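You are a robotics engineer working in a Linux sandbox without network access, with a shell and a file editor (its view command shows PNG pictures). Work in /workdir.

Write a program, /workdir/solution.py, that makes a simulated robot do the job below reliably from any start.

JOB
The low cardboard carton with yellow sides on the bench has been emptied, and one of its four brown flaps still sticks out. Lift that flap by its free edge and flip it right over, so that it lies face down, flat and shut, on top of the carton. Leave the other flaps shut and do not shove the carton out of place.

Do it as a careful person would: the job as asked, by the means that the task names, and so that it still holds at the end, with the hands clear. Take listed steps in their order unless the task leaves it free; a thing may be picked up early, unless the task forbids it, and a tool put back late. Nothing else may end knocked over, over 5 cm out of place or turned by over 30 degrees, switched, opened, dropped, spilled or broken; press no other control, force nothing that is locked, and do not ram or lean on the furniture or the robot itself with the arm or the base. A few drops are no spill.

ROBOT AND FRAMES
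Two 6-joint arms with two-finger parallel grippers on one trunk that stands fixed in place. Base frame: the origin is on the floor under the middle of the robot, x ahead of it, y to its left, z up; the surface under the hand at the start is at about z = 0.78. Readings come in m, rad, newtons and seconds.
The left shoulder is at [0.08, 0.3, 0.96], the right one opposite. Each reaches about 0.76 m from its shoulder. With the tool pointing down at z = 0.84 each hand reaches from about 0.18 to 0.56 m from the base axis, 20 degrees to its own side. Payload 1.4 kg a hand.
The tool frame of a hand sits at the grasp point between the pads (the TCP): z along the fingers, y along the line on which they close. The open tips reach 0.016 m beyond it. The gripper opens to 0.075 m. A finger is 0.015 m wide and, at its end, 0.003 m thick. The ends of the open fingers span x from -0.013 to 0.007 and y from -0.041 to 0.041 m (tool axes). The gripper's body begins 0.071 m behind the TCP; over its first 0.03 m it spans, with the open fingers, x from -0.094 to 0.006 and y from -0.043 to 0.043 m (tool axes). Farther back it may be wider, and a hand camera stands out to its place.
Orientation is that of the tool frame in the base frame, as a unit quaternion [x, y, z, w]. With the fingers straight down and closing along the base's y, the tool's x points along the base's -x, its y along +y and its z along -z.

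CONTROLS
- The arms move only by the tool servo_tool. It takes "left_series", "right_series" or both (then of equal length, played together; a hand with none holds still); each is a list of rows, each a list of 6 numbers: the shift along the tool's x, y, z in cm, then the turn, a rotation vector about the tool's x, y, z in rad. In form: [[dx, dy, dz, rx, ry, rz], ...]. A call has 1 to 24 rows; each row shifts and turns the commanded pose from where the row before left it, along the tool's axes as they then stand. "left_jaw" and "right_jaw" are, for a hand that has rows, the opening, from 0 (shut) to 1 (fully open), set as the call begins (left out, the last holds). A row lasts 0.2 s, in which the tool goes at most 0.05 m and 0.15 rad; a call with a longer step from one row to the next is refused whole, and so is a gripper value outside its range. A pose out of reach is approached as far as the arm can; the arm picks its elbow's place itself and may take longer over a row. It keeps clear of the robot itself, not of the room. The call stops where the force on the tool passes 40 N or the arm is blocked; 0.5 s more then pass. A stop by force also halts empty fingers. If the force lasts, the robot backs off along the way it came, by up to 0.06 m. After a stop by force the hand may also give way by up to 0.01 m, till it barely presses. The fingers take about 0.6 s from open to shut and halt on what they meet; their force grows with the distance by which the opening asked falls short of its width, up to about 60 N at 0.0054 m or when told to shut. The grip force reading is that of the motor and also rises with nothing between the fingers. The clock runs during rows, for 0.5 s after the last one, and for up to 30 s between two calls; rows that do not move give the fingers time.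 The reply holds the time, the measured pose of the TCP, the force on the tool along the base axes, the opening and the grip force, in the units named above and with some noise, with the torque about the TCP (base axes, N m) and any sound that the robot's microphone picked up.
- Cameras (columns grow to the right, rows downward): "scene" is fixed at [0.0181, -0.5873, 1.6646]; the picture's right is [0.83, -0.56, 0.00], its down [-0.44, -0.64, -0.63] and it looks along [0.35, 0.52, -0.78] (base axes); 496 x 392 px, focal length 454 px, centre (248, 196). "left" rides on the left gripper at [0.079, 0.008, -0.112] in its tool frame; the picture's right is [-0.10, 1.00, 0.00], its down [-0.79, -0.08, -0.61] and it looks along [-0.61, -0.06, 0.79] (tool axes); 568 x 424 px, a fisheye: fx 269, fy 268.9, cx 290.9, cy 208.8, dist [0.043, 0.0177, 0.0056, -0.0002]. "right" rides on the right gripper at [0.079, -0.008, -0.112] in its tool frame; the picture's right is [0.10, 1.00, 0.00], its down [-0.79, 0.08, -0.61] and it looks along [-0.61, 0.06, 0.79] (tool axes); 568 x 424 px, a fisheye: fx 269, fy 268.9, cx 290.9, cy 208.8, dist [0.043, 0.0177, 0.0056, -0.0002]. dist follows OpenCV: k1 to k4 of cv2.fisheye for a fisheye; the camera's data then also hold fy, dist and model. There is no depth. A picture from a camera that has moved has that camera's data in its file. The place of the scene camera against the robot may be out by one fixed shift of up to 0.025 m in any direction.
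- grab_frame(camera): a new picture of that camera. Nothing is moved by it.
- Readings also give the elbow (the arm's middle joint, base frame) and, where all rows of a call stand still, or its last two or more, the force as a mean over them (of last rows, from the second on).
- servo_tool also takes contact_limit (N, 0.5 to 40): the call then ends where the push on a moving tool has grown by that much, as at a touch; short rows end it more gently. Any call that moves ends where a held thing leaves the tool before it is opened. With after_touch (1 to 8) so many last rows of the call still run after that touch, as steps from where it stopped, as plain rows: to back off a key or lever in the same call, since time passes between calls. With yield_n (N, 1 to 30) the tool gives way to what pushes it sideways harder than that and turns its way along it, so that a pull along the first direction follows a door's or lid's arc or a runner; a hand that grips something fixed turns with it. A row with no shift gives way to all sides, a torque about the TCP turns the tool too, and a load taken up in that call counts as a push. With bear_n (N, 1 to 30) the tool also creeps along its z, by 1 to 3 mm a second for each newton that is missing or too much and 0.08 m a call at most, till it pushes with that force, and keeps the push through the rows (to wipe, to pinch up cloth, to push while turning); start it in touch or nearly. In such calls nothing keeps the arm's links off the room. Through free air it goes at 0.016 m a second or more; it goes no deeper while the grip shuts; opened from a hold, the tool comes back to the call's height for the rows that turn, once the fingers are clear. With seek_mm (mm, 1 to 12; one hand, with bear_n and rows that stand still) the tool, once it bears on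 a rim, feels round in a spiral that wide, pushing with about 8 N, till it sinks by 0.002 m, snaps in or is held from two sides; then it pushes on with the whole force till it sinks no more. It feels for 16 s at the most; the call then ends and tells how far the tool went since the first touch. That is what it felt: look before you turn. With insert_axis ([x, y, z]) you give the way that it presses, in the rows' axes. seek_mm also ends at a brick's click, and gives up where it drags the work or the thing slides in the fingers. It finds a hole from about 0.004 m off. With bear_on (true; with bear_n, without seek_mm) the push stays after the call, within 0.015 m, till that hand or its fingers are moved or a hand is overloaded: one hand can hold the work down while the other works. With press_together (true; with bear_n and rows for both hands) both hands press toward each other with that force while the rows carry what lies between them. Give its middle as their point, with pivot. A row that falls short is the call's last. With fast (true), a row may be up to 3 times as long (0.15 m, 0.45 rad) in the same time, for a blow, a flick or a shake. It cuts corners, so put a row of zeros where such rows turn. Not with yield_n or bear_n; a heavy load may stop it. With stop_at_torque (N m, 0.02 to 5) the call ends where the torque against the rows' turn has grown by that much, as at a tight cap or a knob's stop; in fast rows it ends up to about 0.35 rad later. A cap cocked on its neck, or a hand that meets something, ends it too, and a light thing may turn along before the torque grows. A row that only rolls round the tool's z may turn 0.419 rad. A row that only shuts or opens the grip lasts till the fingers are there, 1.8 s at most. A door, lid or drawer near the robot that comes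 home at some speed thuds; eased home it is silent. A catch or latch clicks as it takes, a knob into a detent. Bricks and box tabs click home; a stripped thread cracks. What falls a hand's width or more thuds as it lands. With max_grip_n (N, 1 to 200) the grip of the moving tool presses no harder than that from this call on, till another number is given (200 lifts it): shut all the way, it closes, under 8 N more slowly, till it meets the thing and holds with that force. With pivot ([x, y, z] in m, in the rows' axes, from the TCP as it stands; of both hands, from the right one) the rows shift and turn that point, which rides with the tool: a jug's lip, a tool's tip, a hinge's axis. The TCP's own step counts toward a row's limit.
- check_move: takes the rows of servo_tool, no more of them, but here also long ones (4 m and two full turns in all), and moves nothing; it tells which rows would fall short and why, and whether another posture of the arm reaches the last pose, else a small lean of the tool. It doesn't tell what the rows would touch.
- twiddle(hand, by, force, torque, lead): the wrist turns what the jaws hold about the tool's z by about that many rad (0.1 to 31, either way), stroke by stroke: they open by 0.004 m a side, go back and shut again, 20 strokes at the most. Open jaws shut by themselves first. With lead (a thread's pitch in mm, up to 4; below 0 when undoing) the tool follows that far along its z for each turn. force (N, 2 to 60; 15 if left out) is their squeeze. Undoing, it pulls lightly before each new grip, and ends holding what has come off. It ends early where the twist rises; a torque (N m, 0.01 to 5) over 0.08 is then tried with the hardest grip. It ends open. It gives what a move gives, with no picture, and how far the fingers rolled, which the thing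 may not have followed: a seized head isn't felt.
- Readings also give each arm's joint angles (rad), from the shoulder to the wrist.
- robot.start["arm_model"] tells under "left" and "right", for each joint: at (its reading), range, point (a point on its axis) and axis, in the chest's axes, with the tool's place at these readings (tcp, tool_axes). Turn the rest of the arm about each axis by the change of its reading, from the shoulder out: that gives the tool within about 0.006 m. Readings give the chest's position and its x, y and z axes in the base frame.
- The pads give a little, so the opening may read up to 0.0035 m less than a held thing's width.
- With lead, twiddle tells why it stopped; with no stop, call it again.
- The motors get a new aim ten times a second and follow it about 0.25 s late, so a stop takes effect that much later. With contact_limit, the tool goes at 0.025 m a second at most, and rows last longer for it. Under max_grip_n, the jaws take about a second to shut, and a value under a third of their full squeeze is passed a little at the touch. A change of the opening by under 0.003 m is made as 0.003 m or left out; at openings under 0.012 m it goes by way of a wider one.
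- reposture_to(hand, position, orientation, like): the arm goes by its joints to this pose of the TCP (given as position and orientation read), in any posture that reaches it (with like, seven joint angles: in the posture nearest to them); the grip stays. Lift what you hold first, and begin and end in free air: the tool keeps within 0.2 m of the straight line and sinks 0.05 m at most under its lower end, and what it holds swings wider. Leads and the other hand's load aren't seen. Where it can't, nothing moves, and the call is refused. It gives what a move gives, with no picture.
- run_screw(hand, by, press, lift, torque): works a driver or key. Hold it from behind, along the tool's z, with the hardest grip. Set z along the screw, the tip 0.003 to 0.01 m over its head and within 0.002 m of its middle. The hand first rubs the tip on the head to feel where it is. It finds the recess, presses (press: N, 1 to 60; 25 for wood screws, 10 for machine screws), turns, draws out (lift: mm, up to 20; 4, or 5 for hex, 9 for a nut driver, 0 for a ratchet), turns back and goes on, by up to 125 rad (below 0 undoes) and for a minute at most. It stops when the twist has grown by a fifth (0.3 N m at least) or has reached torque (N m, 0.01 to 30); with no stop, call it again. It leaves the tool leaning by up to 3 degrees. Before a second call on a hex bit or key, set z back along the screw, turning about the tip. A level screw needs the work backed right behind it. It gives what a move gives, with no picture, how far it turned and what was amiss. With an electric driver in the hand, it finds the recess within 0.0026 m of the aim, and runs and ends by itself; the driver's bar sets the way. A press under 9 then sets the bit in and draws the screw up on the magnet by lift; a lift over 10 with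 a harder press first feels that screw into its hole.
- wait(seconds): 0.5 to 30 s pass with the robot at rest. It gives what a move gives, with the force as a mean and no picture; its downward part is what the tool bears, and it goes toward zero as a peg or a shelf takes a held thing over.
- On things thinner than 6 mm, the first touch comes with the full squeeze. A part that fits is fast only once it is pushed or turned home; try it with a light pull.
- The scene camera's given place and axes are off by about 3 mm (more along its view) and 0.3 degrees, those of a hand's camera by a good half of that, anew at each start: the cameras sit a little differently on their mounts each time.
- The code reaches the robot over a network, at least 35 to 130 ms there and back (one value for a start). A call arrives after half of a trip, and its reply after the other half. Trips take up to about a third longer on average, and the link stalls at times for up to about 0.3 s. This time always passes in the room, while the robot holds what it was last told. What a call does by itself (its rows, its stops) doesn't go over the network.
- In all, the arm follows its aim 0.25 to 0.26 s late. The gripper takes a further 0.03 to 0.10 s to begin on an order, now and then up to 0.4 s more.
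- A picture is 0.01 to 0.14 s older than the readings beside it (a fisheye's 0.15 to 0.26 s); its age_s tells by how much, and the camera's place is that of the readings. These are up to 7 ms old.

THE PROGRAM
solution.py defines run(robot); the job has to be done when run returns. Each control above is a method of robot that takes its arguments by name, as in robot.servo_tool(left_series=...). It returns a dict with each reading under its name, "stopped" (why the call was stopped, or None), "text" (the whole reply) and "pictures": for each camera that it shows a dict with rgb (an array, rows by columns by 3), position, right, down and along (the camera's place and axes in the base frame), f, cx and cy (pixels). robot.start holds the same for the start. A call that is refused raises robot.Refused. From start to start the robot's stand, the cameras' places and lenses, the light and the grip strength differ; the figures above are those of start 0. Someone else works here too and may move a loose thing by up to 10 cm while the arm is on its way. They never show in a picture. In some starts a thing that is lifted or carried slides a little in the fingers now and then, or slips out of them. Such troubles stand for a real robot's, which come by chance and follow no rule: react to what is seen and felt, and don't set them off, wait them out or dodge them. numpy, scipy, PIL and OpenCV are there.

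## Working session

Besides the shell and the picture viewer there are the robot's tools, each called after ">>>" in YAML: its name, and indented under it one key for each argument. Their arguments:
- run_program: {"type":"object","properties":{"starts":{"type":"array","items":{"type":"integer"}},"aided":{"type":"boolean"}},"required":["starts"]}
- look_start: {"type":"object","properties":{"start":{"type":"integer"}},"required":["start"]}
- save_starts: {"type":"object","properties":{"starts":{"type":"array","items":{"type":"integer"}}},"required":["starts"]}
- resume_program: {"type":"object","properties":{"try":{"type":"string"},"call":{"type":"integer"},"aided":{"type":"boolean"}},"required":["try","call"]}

Start 0 reads:
time_s: 0.0
left_position: [0.3059, 0.3001, 1.0329]
left_orientation: [0.004, 1.0, 0.003, 0.002]
left_ft_force: [0.3, -0.2, 1.9]
left_moment: [0.02, -0.02, 0.01]
left_gripper_width: 0.075
left_gripper_force: 0.1
left_joint angles: [0.003, 0.084, 0.0, 1.525, 1.529, 1.576, -0.005]
left_elbow: [0.1022, 0.3, 1.223]
right_position: [0.2364, -0.4621, 1.0345]
right_orientation: [0.003, 1.0, -0.003, -0.001]
right_ft_force: [-0.9, 0.3, 0.5]
right_moment: [0.02, 0.01, 0.01]
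right_gripper_width: 0.075
right_gripper_force: 0.1
right_joint angles: [-0.632, 0.024, 0.0, 1.585, 1.531, 1.576, -0.627]
right_elbow: [0.0809, -0.316, 1.2239]
chest position: [-0.0001, 0.0, 0.96]
chest axes: [[1.0, 0.0, 0.0], [0.0, 1.0, 0.0], [0.0, 0.0, 1.0]]
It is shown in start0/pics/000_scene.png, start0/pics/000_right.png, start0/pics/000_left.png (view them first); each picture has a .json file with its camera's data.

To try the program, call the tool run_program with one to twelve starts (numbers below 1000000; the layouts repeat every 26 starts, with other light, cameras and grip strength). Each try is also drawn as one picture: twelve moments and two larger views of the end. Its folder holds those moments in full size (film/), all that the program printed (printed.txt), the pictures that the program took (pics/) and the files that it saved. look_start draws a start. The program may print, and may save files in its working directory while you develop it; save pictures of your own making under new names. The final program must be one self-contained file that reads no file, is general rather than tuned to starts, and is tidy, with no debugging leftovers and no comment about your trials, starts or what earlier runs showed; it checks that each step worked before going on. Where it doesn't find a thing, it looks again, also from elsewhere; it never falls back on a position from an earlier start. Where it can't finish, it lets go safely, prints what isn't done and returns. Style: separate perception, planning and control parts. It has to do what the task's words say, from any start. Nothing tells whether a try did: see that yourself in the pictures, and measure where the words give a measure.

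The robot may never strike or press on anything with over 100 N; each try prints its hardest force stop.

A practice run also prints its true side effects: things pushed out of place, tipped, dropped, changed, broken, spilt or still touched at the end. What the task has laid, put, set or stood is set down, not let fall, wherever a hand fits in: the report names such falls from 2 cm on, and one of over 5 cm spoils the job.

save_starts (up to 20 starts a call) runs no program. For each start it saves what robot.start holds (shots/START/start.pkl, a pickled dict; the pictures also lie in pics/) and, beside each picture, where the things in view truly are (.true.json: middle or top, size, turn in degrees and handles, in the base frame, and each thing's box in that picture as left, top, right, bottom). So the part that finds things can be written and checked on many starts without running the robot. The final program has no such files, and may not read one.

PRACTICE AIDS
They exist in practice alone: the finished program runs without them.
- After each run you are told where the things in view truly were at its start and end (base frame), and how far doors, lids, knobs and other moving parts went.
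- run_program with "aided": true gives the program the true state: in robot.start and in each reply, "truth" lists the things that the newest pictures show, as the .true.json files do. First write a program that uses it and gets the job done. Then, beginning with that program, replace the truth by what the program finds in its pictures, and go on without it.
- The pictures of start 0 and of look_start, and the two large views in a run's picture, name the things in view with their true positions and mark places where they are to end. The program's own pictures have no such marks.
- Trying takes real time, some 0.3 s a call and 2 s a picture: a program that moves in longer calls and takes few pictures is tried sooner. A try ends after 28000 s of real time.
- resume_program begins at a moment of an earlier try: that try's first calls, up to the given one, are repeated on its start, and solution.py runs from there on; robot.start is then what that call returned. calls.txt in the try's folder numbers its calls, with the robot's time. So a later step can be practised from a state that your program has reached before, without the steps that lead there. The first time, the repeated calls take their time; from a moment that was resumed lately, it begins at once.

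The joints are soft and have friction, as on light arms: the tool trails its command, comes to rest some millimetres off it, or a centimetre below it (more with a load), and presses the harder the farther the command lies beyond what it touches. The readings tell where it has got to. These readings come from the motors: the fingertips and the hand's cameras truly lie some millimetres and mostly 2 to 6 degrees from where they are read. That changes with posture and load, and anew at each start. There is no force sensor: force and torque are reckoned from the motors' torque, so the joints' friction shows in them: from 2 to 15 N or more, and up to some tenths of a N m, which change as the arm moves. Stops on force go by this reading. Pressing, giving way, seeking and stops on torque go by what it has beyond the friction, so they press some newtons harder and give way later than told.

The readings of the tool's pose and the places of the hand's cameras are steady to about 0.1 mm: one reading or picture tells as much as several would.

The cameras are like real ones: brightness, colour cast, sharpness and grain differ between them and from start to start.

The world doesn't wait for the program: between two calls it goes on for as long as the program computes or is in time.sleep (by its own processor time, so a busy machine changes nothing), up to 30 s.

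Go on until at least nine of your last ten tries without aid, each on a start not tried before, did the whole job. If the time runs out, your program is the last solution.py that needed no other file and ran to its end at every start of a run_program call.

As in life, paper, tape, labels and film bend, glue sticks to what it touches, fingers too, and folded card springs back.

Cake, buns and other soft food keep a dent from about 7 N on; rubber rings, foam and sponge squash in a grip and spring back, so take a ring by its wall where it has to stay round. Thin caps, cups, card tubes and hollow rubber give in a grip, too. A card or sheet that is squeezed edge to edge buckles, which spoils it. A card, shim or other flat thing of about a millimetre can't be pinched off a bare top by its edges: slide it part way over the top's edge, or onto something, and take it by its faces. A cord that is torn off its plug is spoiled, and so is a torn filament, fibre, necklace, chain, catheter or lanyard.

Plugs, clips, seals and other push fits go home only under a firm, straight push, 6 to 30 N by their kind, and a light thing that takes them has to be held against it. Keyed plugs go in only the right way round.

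```bash
cd /workdir; ls -laR . | head -50; cat start0/pics/*.json
```

```text
.:
total 16
drwxr-xr-x  4 agent agent 4096 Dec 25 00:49 .
drwxr-xr-x 22 root  root  4096 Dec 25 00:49 ..
drwxr-xr-x  2 agent agent 4096 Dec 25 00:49 pics
drwxr-xr-x  3 agent agent 4096 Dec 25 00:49 start0

./pics:
total 8
drwxr-xr-x 2 agent agent 4096 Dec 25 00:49 .
drwxr-xr-x 4 agent agent 4096 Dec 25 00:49 ..

./start0:
total 12
drwxr-xr-x 3 agent agent 4096 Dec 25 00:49 .
drwxr-xr-x 4 agent agent 4096 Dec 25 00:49 ..
drwxr-xr-x 2 agent agent 4096 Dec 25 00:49 pics

./start0/pics:
total 1040
drwxr-xr-x 2 agent agent   4096 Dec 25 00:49 .
drwxr-xr-x 3 agent agent   4096 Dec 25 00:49 ..
-rw-r--r-- 1 agent agent    274 Jan  1  1970 000_left.json
-rw-r--r-- 1 agent agent 353454 Jan  1  1970 000_left.png
-rw-r--r-- 1 agent agent    275 Jan  1  1970 000_right.json
-rw-r--r-- 1 agent agent 357103 Jan  1  1970 000_right.png
-rw-r--r-- 1 agent agent    199 Jan  1  1970 000_scene.json
-rw-r--r-- 1 agent agent 325074 Jan  1  1970 000_scene.png
{"position": [0.2258, 0.3078, 1.1458], "right": [0.1055, 0.9944, 0.0073], "down": [0.7836, -0.0876, 0.6151], "along": [0.6122, -0.0591, -0.7884], "f": 269.0, "cx": 290.9, "cy": 208.8, "fy": 268.9, "dist": [0.043, 0.0177, 0.0056, -0.0002], "model": "fisheye", "age_s": 0.179}{"position": [0.1575, -0.4687, 1.1476], "right": [-0.0934, 0.9956, -0.0034], "down": [0.7873, 0.0759, 0.6118], "along": [0.6093, 0.0545, -0.7911], "f": 269.0, "cx": 290.9, "cy": 208.8, "fy": 268.9, "dist": [0.043, 0.0177, 0.0056, -0.0002], "model": "fisheye", "age_s": 0.194}{"position": [0.0181, -0.5873, 1.6646], "right": [0.8279, -0.5609, 0.0], "down": [-0.4362, -0.6438, -0.6287], "along": [0.3526, 0.5204, -0.7777], "f": 454.2, "cx": 248.0, "cy": 196.0, "age_s": 0.045}
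```

View /workdir/start0/pics/000_scene.png

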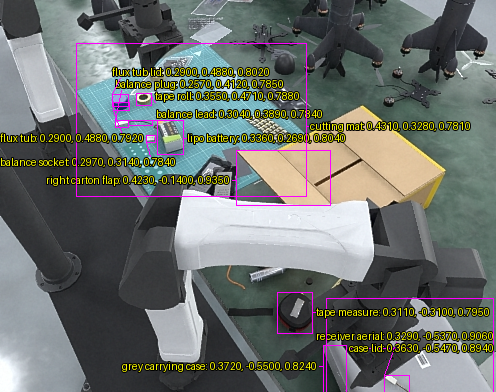

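View /workdir/start0/pics/000_right.png

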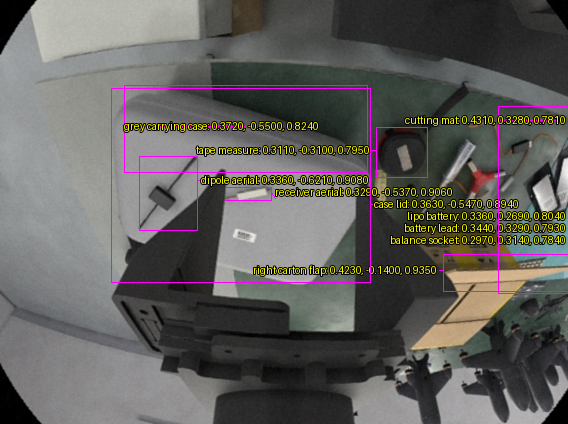

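View /workdir/start0/pics/000_left.png

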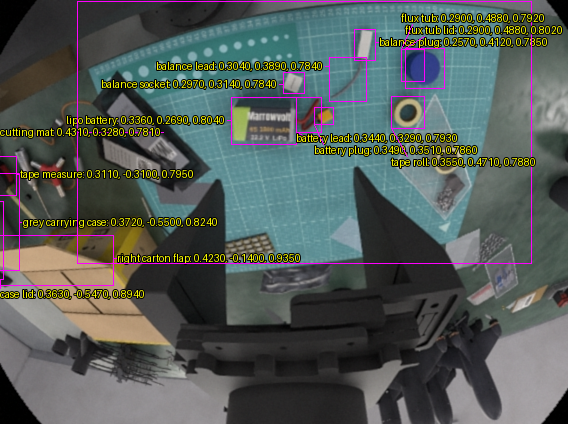

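>>> save_starts:
  starts: [0,1,2,3,4,5,6,7,8,9,10,11,12]

```text
shots/0: start.pkl, pics/000_scene.true.json, pics/000_right.true.json, pics/000_left.true.json
shots/1: start.pkl, pics/000_scene.true.json, pics/000_right.true.json, pics/000_left.true.json
shots/2: start.pkl, pics/000_scene.true.json, pics/000_right.true.json, pics/000_left.true.json
shots/3: start.pkl, pics/000_scene.true.json, pics/000_right.true.json, pics/000_left.true.json
shots/4: start.pkl, pics/000_scene.true.json, pics/000_right.true.json, pics/000_left.true.json
shots/5: start.pkl, pics/000_scene.true.json, pics/000_right.true.json, pics/000_left.true.json
shots/6: start.pkl, pics/000_scene.true.json, pics/000_right.true.json, pics/000_left.true.json
shots/7: start.pkl, pics/000_scene.true.json, pics/000_right.true.json, pics/000_left.true.json
shots/8: start.pkl, pics/000_scene.true.json, pics/000_right.true.json, pics/000_left.true.json
shots/9: start.pkl, pics/000_scene.true.json, pics/000_right.true.json, pics/000_left.true.json
shots/10: start.pkl, pics/000_scene.true.json, pics/000_right.true.json, pics/000_left.true.json
shots/11: start.pkl, pics/000_scene.true.json, pics/000_right.true.json, pics/000_left.true.json
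shots/12: start.pkl, pics/000_scene.true.json, pics/000_right.true.json, pics/000_left.true.json
```

```bash
cd /workdir; nproc; free -g; python3 -c "import cv2, scipy, numpy; print(cv2.__version__, scipy.__version__, numpy.__version__)"; python3 --version; pip list 2>/dev/null
```

```text
2
               total        used        free      shared  buff/cache   available
Mem:               3           0           3           0           0           3
Swap:              0           0           0
4.12.0 1.16.1 2.3.5
Python 3.13.15
```

```bash
cd /workdir; ls -R shots/0; cat shots/0/pics/000_scene.true.json; python3 -c "
import pickle
s=pickle.load(open('shots/0/start.pkl','rb'))
for k,v in s.items():
    if k=='pictures':
        for c,p in v.items(): print(c,{kk:(vv if kk!='rgb' else vv.shape) for kk,vv in p.items()})
    else: print(k,repr(v))
"
```

```text
shots/0:
pics
start.pkl

shots/0/pics:
000_left.json
000_left.png
000_left.true.json
000_right.json
000_right.png
000_right.true.json
000_scene.json
000_scene.png
000_scene.true.json
{"time_s": 0.0, "things": [{"name": "right carton flap", "centre": [0.423, -0.14, 0.935], "handles": [[0.376, -0.14, 0.962]], "moves": "turns", "axis": [0.0, -1.0, 0.0], "pivot": [0.479, -0.14, 0.906], "now": 150.3, "shut_open": [0.0, 150.0], "box": [236, 150, 330, 205]}, {"name": "receiver aerial", "centre": [0.329, -0.537, 0.906], "size": [0.033, 0.092, 0.004], "yaw": -180.0, "tilt": 0, "foot_top_z": [0.904, 0.908], "box": [384, 375, 409, 392]}, {"name": "case lid", "centre": [0.363, -0.547, 0.894], "handles": [[0.472, -0.578, 0.875]], "moves": "turns", "axis": [-0.28, -0.96, 0.0], "pivot": [0.256, -0.516, 0.868], "now": -0.0, "shut_open": [0.0, 105.0], "box": [326, 298, 493, 392]}, {"name": "dipole aerial", "centre": [0.336, -0.621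, 0.908], "size": [0.113, 0.106, 0.007], "yaw": 180.0, "tilt": 0, "foot_top_z": [0.904, 0.911]}, {"name": "lipo battery", "centre": [0.336, 0.269, 0.804], "size": [0.078, 0.046, 0.044], "yaw": 78.0, "tilt": 0, "foot_top_z": [0.782, 0.826], "box": [157, 120, 183, 154]}, {"name": "battery lead", "centre": [0.344, 0.329, 0.793], "corners": [[0.341, 0.311, 0.812], [0.367, 0.319, 0.787], [0.355, 0.337, 0.786], [0.324, 0.344, 0.787]], "top_z": 0.812}, {"name": "balance socket", "centre": [0.297, 0.314, 0.784], "size": [0.022, 0.02, 0.004], "yaw": 150.0, "tilt": 0, "foot_top_z": [0.782, 0.786], "box": [146, 135, 155, 142]}, {"name": "battery plug", "centre": [0.349, 0.351, 0.786], "size": [0.016, 0.008, 0.017], "yaw": 21.0, "tilt": 89, "foot_top_z": [0.782, 0.79]}, {"name": "balance lead", "centre": [0.304, 0.389, 0.784], "corners": [[0.325, 0.362, 0.784], [0.325, 0.362, 0.784], [0.276, 0.407, 0.785], [0.276, 0.407, 0.785]], "top_z": 0.785, "box": [128, 120, 152, 125]}, {"name": "grey carrying case", "centre": [0.372, -0.55, 0.824], "size": [0.231, 0.309, 0.088], "yaw": 164.0, "tilt": 0, "foot_top_z": [0.78, 0.868], "box": [323, 345, 346, 392]}, {"name": "balance plug", "centre": [0.257, 0.412, 0.785], "size": [0.036, 0.014, 0.007], "yaw": 166.0, "tilt": 0, "foot_top_z": [0.782, 0.789], "box": [115, 120, 128, 127]}, {"name": "cutting mat", "centre": [0.431, 0.328, 0.781], "size": [0.452, 0.598, 0.002], "yaw": 180.0, "tilt": 0, "foot_top_z": [0.78, 0.782], "box": [76, 43, 306, 196]}, {"name": "flux tub lid", "centre": [0.29, 0.488, 0.802], "size": [0.045, 0.044, 0.009], "yaw": 180.0, "tilt": 0, "foot_top_z": [0.798, 0.807], "box": [112, 94, 128, 106]}, {"name": "tape measure", "centre": [0.311, -0.31, 0.795], "size": [0.068, 0.066, 0.031], "yaw": -170.0, "tilt": 0, "foot_top_z":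 [0.78, 0.811], "box": [277, 292, 312, 333]}, {"name": "tape roll", "centre": [0.355, 0.471, 0.788], "size": [0.042, 0.04, 0.012], "yaw": -180.0, "tilt": 0, "foot_top_z": [0.782, 0.794], "box": [136, 93, 151, 105]}, {"name": "flux tub", "centre": [0.29, 0.488, 0.792], "size": [0.042, 0.041, 0.021], "yaw": -180.0, "tilt": 0, "foot_top_z": [0.782, 0.803], "box": [113, 102, 129, 110]}]}stopped None
text 'time_s: 0.0\nleft_position: [0.3059, 0.3001, 1.0329]\nleft_orientation: [0.004, 1.0, 0.003, 0.002]\nleft_ft_force: [0.3, -0.2, 1.9]\nleft_moment: [0.02, -0.02, 0.01]\nleft_gripper_width: 0.075\nleft_gripper_force: 0.1\nleft_joint angles: [0.003, 0.084, 0.0, 1.525, 1.529, 1.576, -0.005]\nleft_elbow: [0.1022, 0.3, 1.223]\nright_position: [0.2364, -0.4621, 1.0345]\nright_orientation: [0.003, 1.0, -0.003, -0.001]\nright_ft_force: [-0.9, 0.3, 0.5]\nright_moment: [0.02, 0.01, 0.01]\nright_gripper_width: 0.075\nright_gripper_force: 0.1\nright_joint angles: [-0.632, 0.024, 0.0, 1.585, 1.531, 1.576, -0.627]\nright_elbow: [0.0809, -0.316, 1.2239]\nchest position: [-0.0001, 0.0, 0.96]\nchest axes: [[1.0, 0.0, 0.0], [0.0, 1.0, 0.0], [0.0, 0.0, 1.0]]'
time_s 0.0
left_position [0.3059, 0.3001, 1.0329]
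left_orientation [0.004, 1.0, 0.003, 0.002]
left_ft_force [0.3, -0.2, 1.9]
left_moment [0.02, -0.02, 0.01]
left_gripper_width 0.075
left_gripper_force 0.1
left_joint angles [0.003, 0.084, 0.0, 1.525, 1.529, 1.576, -0.005]
left_elbow [0.1022, 0.3, 1.223]
right_position [0.2364, -0.4621, 1.0345]
right_orientation [0.003, 1.0, -0.003, -0.001]
right_ft_force [-0.9, 0.3, 0.5]
right_moment [0.02, 0.01, 0.01]
right_gripper_width 0.075
right_gripper_force 0.1
right_joint angles [-0.632, 0.024, 0.0, 1.585, 1.531, 1.576, -0.627]
right_elbow [0.0809, -0.316, 1.2239]
chest position [-0.0001, 0.0, 0.96]
chest axes [[1.0, 0.0, 0.0], [0.0, 1.0, 0.0], [0.0, 0.0, 1.0]]
scene {'position': array([ 0.0181, -0.5873,  1.6646]), 'right': array([ 0.8279, -0.5609,  0.    ]), 'down': array([-0.4362, -0.6438, -0.6287]), 'along': array([ 0.3526,  0.5204, -0.7777]), 'f': 454.2, 'cx': 248.0, 'cy': 196.0, 'age_s': 0.045, 'rgb': (392, 496, 3)}
right {'position': array([ 0.1575, -0.4687,  1.1476]), 'right': array([-0.0934,  0.9956, -0.0034]), 'down': array([0.7873, 0.0759, 0.6118]), 'along': array([ 0.6093,  0.0545, -0.7911]), 'f': 269.0, 'cx': 290.9, 'cy': 208.8, 'fy': 268.9, 'dist': array([ 0.043 ,  0.0177,  0.0056, -0.0002]), 'model': 'fisheye', 'age_s': 0.194, 'rgb': (424, 568, 3)}
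left {'position': array([0.2258, 0.3078, 1.1458]), 'right': array([0.1055, 0.9944, 0.0073]), 'down': array([ 0.7836, -0.0876,  0.6151]), 'along': array([ 0.6122, -0.0591, -0.7884]), 'f': 269.0, 'cx': 290.9, 'cy': 208.8, 'fy': 268.9, 'dist': array([ 0.043 ,  0.0177,  0.0056, -0.0002]), 'model': 'fisheye', 'age_s': 0.179, 'rgb': (424, 568, 3)}
arm_model {'left': {'at': [0.00436, 0.0836, 0.0, 1.52559, 1.52926, 1.57638, -0.00471], 'range': [[-2.58309, 3.01942], [-1.53589, 2.05949], [0.0, 0.0], [0.03491, 3.05433], [-1.53589, 1.53589], [0.03491, 3.10669], [-2.05949, 2.05949]], 'point': [[0.06, 0.3, -0.0409], [0.08, 0.2999, 0.0], [0.08, 0.2999, 0.0], [0.102, 0.2998, 0.2631], [0.3492, 0.2987, 0.3136], [0.3889, 0.2986, 0.2397], [0.3495, 0.2989, 0.2043]], 'axis': [[0.0, 0.0, -1.0], [0.0043, 1.0, 0.0], [0.0, 0.0, 0.0], [0.0043, 1.0, 0.0], [0.0043, 1.0, 0.0], [1.0, -0.0043, 0.0031], [-0.0031, -0.0055, 1.0]], 'slides': [False, False, False, False, False, False, False], 'tcp': [0.3059, 0.3001, 0.0732], 'tool_axes': [[-1.0, 0.0091, -0.0031], [0.0091, 0.9999, 0.0055], [0.0031, 0.0055, -1.0]]}, 'right': {'at': [-0.63198, 0.02391, 0.0, 1.58511, 1.53118, 1.57568, -0.62692], 'range': [[-2.58309, 3.01942], [-1.53589, 2.05949], [0.0, 0.0], [0.03491, 3.05433], [-1.53589, 1.53589], [0.03491, 3.10669], [-2.05949, 2.05949]], 'point': [[0.06, -0.3, -0.0409], [0.0762, -0.3118, 0.0], [0.0762, -0.3118, 0.0], [0.0813, -0.3155, 0.2639], [0.2806, -0.4615, 0.3145], [0.3126, -0.4849, 0.2406], [0.2807, -0.4617, 0.2052]], 'axis': [[0.0, 0.0, 1.0], [0.5907, 0.8069, 0.0], [0.0, 0.0, 0.0], [0.5907, 0.8069, 0.0], [0.5907, 0.8069, 0.0], [-0.8069, 0.5907, -0.0014], [-0.0017, -0.0047, -1.0]], 'slides': [False, False, False, False, False, False, False], 'tcp': [0.2364, -0.4621, 0.0743], 'tool_axes': [[-1.0, 0.005,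 0.0017], [0.005, 1.0, -0.0048], [-0.0017, -0.0047, -1.0]]}}
```

>>> save_starts:
  starts: [13,14,15,16,17,18,19,20,21,22,23,24,25]

```text
shots/13: start.pkl, pics/000_scene.true.json, pics/000_right.true.json, pics/000_left.true.json
shots/14: start.pkl, pics/000_scene.true.json, pics/000_right.true.json, pics/000_left.true.json
shots/15: start.pkl, pics/000_scene.true.json, pics/000_right.true.json, pics/000_left.true.json
shots/16: start.pkl, pics/000_scene.true.json, pics/000_right.true.json, pics/000_left.true.json
shots/17: start.pkl, pics/000_scene.true.json, pics/000_right.true.json, pics/000_left.true.json
shots/18: start.pkl, pics/000_scene.true.json, pics/000_right.true.json, pics/000_left.true.json
shots/19: start.pkl, pics/000_scene.true.json, pics/000_right.true.json, pics/000_left.true.json
shots/20: start.pkl, pics/000_scene.true.json, pics/000_right.true.json, pics/000_left.true.json
shots/21: start.pkl, pics/000_scene.true.json, pics/000_right.true.json, pics/000_left.true.json
shots/22: start.pkl, pics/000_scene.true.json, pics/000_right.true.json, pics/000_left.true.json
shots/23: start.pkl, pics/000_scene.true.json, pics/000_right.true.json, pics/000_left.true.json
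shots/24: start.pkl, pics/000_scene.true.json, pics/000_right.true.json, pics/000_left.true.json
shots/25: start.pkl, pics/000_scene.true.json, pics/000_right.true.json, pics/000_left.true.json
```

```bash
cd /workdir; python3 -c "
import pickle,json,glob,numpy as np
for i in range(26):
    try: s=pickle.load(open(f'shots/{i}/start.pkl','rb'))
    except: continue
    fl=None
    for c in ['scene','left','right']:
        t=json.load(open(f'shots/{i}/pics/000_{c}.true.json'))
        for th in t['things']:
            if 'carton' in th['name'] and fl is None: fl=th
    print(i, {k:v for k,v in fl.items() if k not in('moves','box')} if fl else None)
    print('    ',s['left_position'],s['right_position'],s['chest position'],s['pictures']['scene']['position'],s['pictures']['scene']['along'],s['pictures']['scene']['f'])
"
```

```text
0 {'name': 'right carton flap', 'centre': [0.423, -0.14, 0.935], 'handles': [[0.376, -0.14, 0.962]], 'axis': [0.0, -1.0, 0.0], 'pivot': [0.479, -0.14, 0.906], 'now': 150.3, 'shut_open': [0.0, 150.0]}
     [0.3059, 0.3001, 1.0329] [0.2364, -0.4621, 1.0345] [-0.0001, 0.0, 0.96] [ 0.0181 -0.5873  1.6646] [ 0.3526  0.5204 -0.7777] 454.2
1 {'name': 'right carton flap', 'centre': [0.523, -0.14, 0.935], 'handles': [[0.476, -0.14, 0.962]], 'axis': [0.0, -1.0, 0.0], 'pivot': [0.579, -0.14, 0.906], 'now': 150.3, 'shut_open': [0.0, 150.0]}
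     [0.399, 0.2983, 0.886] [0.3063, -0.2995, 0.8843] [0.0, 0.0001, 0.96] [ 0.1461 -0.4852  1.6492] [ 0.368   0.4708 -0.8018] 471.8
2 {'name': 'right carton flap', 'centre': [0.473, -0.14, 0.935], 'handles': [[0.426, -0.14, 0.962]], 'axis': [0.0, -1.0, 0.0], 'pivot': [0.529, -0.14, 0.906], 'now': 150.3, 'shut_open': [0.0, 150.0]}
     [0.3969, 0.3023, 0.8859] [0.3059, -0.2998, 0.8842] [-0.0, -0.0001, 0.96] [ 0.0282 -0.2956  1.7087] [ 0.5032  0.3441 -0.7927] 538.5
3 {'name': 'right carton flap', 'centre': [0.423, -0.14, 0.935], 'handles': [[0.376, -0.14, 0.962]], 'axis': [0.0, -1.0, 0.0], 'pivot': [0.479, -0.14, 0.906], 'now': 150.3, 'shut_open': [0.0, 150.0]}
     [0.3028, 0.3002, 1.0326] [0.2369, -0.4635, 1.0351] [0.0001, 0.0001, 0.9603] [ 0.9179 -0.389   1.6322] [-0.622   0.3402 -0.7053] 538.5
4 {'name': 'right carton flap', 'centre': [0.523, -0.14, 0.935], 'handles': [[0.476, -0.14, 0.962]], 'axis': [0.0, -1.0, 0.0], 'pivot': [0.579, -0.14, 0.906], 'now': 150.3, 'shut_open': [0.0, 150.0]}
     [0.3977, 0.2969, 0.8854] [0.3059, -0.3001, 0.8843] [0.0, 0.0001, 0.96] [ 0.2082 -0.585   1.5861] [ 0.3007  0.5991 -0.742 ] 467.5
5 {'name': 'right carton flap', 'centre': [0.473, -0.14, 0.935], 'handles': [[0.426, -0.14, 0.962]], 'axis': [0.0, -1.0, 0.0], 'pivot': [0.529, -0.14, 0.906], 'now': 150.3, 'shut_open': [0.0, 150.0]}
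     [0.3993, 0.3025, 0.885] [0.3076, -0.2997, 0.8839] [-0.0001, 0.0001, 0.9599] [ 0.2302 -0.4977  1.6734] [ 0.214   0.4818 -0.8498] 535.8
6 {'name': 'right carton flap', 'centre': [0.423, -0.14, 0.935], 'handles': [[0.376, -0.14, 0.962]], 'axis': [0.0, -1.0, 0.0], 'pivot': [0.479, -0.14, 0.906], 'now': 150.3, 'shut_open': [0.0, 150.0]}
     [0.3054, 0.2996, 1.0336] [0.2369, -0.4629, 1.0347] [0.0, 0.0, 0.9602] [ 1.1983 -0.5308  1.8088] [-0.7217  0.2348 -0.6511] 538.5
7 {'name': 'right carton flap', 'centre': [0.523, -0.14, 0.935], 'handles': [[0.476, -0.14, 0.962]], 'axis': [0.0, -1.0, 0.0], 'pivot': [0.579, -0.14, 0.906], 'now': 150.3, 'shut_open': [0.0, 150.0]}
     [0.3978, 0.3033, 0.8858] [0.3076, -0.2997, 0.8843] [-0.0, 0.0, 0.96] [ 0.2158 -0.582   1.5908] [ 0.2921  0.5957 -0.7482] 471.5
8 {'name': 'right carton flap', 'centre': [0.473, -0.14, 0.935], 'handles': [[0.426, -0.14, 0.962]], 'axis': [0.0, -1.0, 0.0], 'pivot': [0.529, -0.14, 0.906], 'now': 150.3, 'shut_open': [0.0, 150.0]}
     [0.3964, 0.3026, 0.8853] [0.3063, -0.2997, 0.8839] [-0.0, -0.0, 0.96] [-0.0457 -0.5176  1.9933] [ 0.3767  0.3701 -0.8492] 538.5
9 {'name': 'right carton flap', 'centre': [0.423, -0.14, 0.935], 'handles': [[0.376, -0.14, 0.962]], 'axis': [0.0, -1.0, 0.0], 'pivot': [0.479, -0.14, 0.906], 'now': 150.3, 'shut_open': [0.0, 150.0]}
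     [0.3052, 0.2998, 1.0331] [0.2368, -0.4644, 1.0343] [-0.0001, 0.0, 0.9601] [ 1.0733 -0.1887  1.527 ] [-0.8015  0.1    -0.5895] 500.4
10 {'name': 'right carton flap', 'centre': [0.523, -0.14, 0.935], 'handles': [[0.476, -0.14, 0.962]], 'axis': [0.0, -1.0, 0.0], 'pivot': [0.579, -0.14, 0.906], 'now': 150.3, 'shut_open': [0.0, 150.0]}
     [0.3938, 0.303, 0.8871] [0.3068, -0.2999, 0.884] [-0.0002, -0.0, 0.9601] [0.8536 0.5562 1.534 ] [-0.4148 -0.7512 -0.5134] 538.5
11 {'name': 'right carton flap', 'centre': [0.473, -0.14, 0.935], 'handles': [[0.426, -0.14, 0.962]], 'axis': [0.0, -1.0, 0.0], 'pivot': [0.529, -0.14, 0.906], 'now': 150.3, 'shut_open': [0.0, 150.0]}
     [0.3966, 0.3026, 0.8852] [0.3065, -0.3005, 0.8844] [-0.0, 0.0001, 0.96] [0.0212 0.8076 1.7959] [ 0.2877 -0.6974 -0.6565] 538.5
12 {'name': 'right carton flap', 'centre': [0.423, -0.14, 0.935], 'handles': [[0.376, -0.14, 0.962]], 'axis': [0.0, -1.0, 0.0], 'pivot': [0.479, -0.14, 0.906], 'now': 150.3, 'shut_open': [0.0, 150.0]}
     [0.3055, 0.302, 1.0332] [0.2371, -0.463, 1.0345] [-0.0, 0.0, 0.9599] [ 0.1459 -0.5093  1.772 ] [ 0.2077  0.4031 -0.8913] 438.2
13 {'name': 'right carton flap', 'centre': [0.523, -0.14, 0.935], 'handles': [[0.476, -0.14, 0.962]], 'axis': [0.0, -1.0, 0.0], 'pivot': [0.579, -0.14, 0.906], 'now': 150.3, 'shut_open': [0.0, 150.0]}
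     [0.3941, 0.2979, 0.8899] [0.3056, -0.2997, 0.8841] [0.0001, -0.0001, 0.96] [1.133  0.18   1.5076] [-0.7511 -0.3576 -0.5549] 538.5
14 {'name': 'right carton flap', 'centre': [0.473, -0.14, 0.935], 'handles': [[0.426, -0.14, 0.962]], 'axis': [0.0, -1.0, 0.0], 'pivot': [0.529, -0.14, 0.906], 'now': 150.3, 'shut_open': [0.0, 150.0]}
     [0.3982, 0.3024, 0.8856] [0.3062, -0.2998, 0.8845] [-0.0002, -0.0, 0.96] [0.142  0.4615 1.6721] [ 0.2562 -0.5775 -0.7751] 407.8
15 {'name': 'right carton flap', 'centre': [0.523, -0.14, 0.935], 'handles': [[0.476, -0.14, 0.962]], 'axis': [0.0, -1.0, 0.0], 'pivot': [0.579, -0.14, 0.906], 'now': 150.3, 'shut_open': [0.0, 150.0]}
     [0.3965, 0.3028, 0.8856] [0.3073, -0.2998, 0.8842] [0.0002, -0.0002, 0.9598] [ 0.1404 -0.4399  1.6826] [ 0.3681  0.4132 -0.833 ] 479.2
16 {'name': 'right carton flap', 'centre': [0.473, -0.14, 0.935], 'handles': [[0.426, -0.14, 0.962]], 'axis': [0.0, -1.0, 0.0], 'pivot': [0.529, -0.14, 0.906], 'now': 150.3, 'shut_open': [0.0, 150.0]}
     [0.3984, 0.2994, 0.8861] [0.3068, -0.3001, 0.8846] [-0.0001, 0.0, 0.96] [ 1.0535 -0.2771  1.4703] [-0.7903  0.2146 -0.5739] 530.6
17 {'name': 'right carton flap', 'centre': [0.523, -0.14, 0.935], 'handles': [[0.476, -0.14, 0.962]], 'axis': [0.0, -1.0, 0.0], 'pivot': [0.579, -0.14, 0.906], 'now': 150.3, 'shut_open': [0.0, 150.0]}
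     [0.398, 0.2996, 0.8854] [0.3063, -0.3025, 0.8845] [-0.0, -0.0, 0.9598] [ 0.1891 -0.5485  1.618 ] [ 0.3185  0.5466 -0.7744] 470.6
18 {'name': 'right carton flap', 'centre': [0.473, -0.14, 0.935], 'handles': [[0.426, -0.14, 0.962]], 'axis': [0.0, -1.0, 0.0], 'pivot': [0.529, -0.14, 0.906], 'now': 150.3, 'shut_open': [0.0, 150.0]}
     [0.3966, 0.2995, 0.8855] [0.306, -0.3014, 0.8843] [0.0, -0.0001, 0.96] [ 0.1666 -0.4585  1.6828] [ 0.2893  0.4419 -0.8491] 518.2
19 {'name': 'right carton flap', 'centre': [0.473, -0.14, 0.935], 'handles': [[0.426, -0.14, 0.962]], 'axis': [0.0, -1.0, 0.0], 'pivot': [0.529, -0.14, 0.906], 'now': 150.3, 'shut_open': [0.0, 150.0]}
     [0.3975, 0.2988, 0.8849] [0.3055, -0.3, 0.8841] [0.0, -0.0001, 0.96] [0.2945 0.6565 1.5143] [ 0.109  -0.7806 -0.6154] 409.4
20 {'name': 'right carton flap', 'centre': [0.473, -0.14, 0.935], 'handles': [[0.426, -0.14, 0.962]], 'axis': [0.0, -1.0, 0.0], 'pivot': [0.529, -0.14, 0.906], 'now': 150.3, 'shut_open': [0.0, 150.0]}
     [0.3984, 0.2996, 0.8853] [0.3058, -0.3002, 0.8843] [-0.0001, 0.0002, 0.9601] [ 0.0111 -0.4671  1.5845] [ 0.4964  0.4861 -0.7192] 469.7
21 {'name': 'right carton flap', 'centre': [0.473, -0.14, 0.935], 'handles': [[0.426, -0.14, 0.962]], 'axis': [0.0, -1.0, 0.0], 'pivot': [0.529, -0.14, 0.906], 'now': 150.3, 'shut_open': [0.0, 150.0]}
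     [0.3946, 0.2998, 0.8886] [0.3085, -0.3018, 0.885] [0.0001, 0.0, 0.9598] [ 0.2518 -0.5645  1.6197] [ 0.1945  0.5757 -0.7942] 513.7
22 {'name': 'right carton flap', 'centre': [0.473, -0.14, 0.935], 'handles': [[0.426, -0.14, 0.962]], 'axis': [0.0, -1.0, 0.0], 'pivot': [0.529, -0.14, 0.906], 'now': 150.3, 'shut_open': [0.0, 150.0]}
     [0.3961, 0.2999, 0.8847] [0.306, -0.2993, 0.8842] [0.0001, -0.0001, 0.96] [1.0074 0.1835 1.5807] [-0.6709 -0.362  -0.6473] 538.5
23 {'name': 'right carton flap', 'centre': [0.473, -0.14, 0.935], 'handles': [[0.426, -0.14, 0.962]], 'axis': [0.0, -1.0, 0.0], 'pivot': [0.529, -0.14, 0.906], 'now': 150.3, 'shut_open': [0.0, 150.0]}
     [0.3996, 0.3031, 0.8852] [0.3068, -0.2999, 0.884] [0.0001, -0.0, 0.9601] [-0.0063 -0.5593  1.9859] [ 0.352   0.3954 -0.8484] 538.5
24 {'name': 'right carton flap', 'centre': [0.473, -0.14, 0.935], 'handles': [[0.426, -0.14, 0.962]], 'axis': [0.0, -1.0, 0.0], 'pivot': [0.529, -0.14, 0.906], 'now': 150.3, 'shut_open': [0.0, 150.0]}
     [0.3963, 0.2976, 0.8854] [0.3078, -0.2996, 0.8847] [-0.0, -0.0, 0.9599] [ 0.2215 -0.4434  1.7137] [ 0.2185  0.4058 -0.8874] 538.5
25 {'name': 'right carton flap', 'centre': [0.473, -0.14, 0.935], 'handles': [[0.426, -0.14, 0.962]], 'axis': [0.0, -1.0, 0.0], 'pivot': [0.529, -0.14, 0.906], 'now': 150.3, 'shut_open': [0.0, 150.0]}
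     [0.398, 0.2993, 0.8846] [0.3071, -0.3, 0.8842] [0.0, 0.0001, 0.96] [0.1342 0.6578 1.9741] [ 0.1972 -0.5626 -0.8029] 538.5
```

```bash
cd /workdir; mkdir -p view; cat > mont.py <<'E'
import pickle,sys,numpy as np,cv2
def load(i): return pickle.load(open(f'shots/{i}/start.pkl','rb'))
def mont(ims,cols,labels=None):
    h=max(i.shape[0] for i in ims); w=max(i.shape[1] for i in ims)
    rows=(len(ims)+cols-1)//cols
    M=np.zeros((rows*h,cols*w,3),np.uint8)
    for k,im in enumerate(ims):
        r,c=divmod(k,cols)
        M[r*h:r*h+im.shape[0],c*w:c*w+im.shape[1]]=im
        if labels: cv2.putText(M,str(labels[k]),(c*w+4,r*h+20),0,0.7,(255,0,255),2)
    return M
def save(n,im): cv2.imwrite(n,im[...,::-1])
if __name__=='__main__':
    for k,ids in enumerate([range(0,9),range(9,18),range(18,26)]):
        save(f'view/scene{k}.png',mont([load(i)['pictures']['scene']['rgb'] for i in ids],3,list(ids)))
E
python3 mont.py
```

```text
(no output)
```

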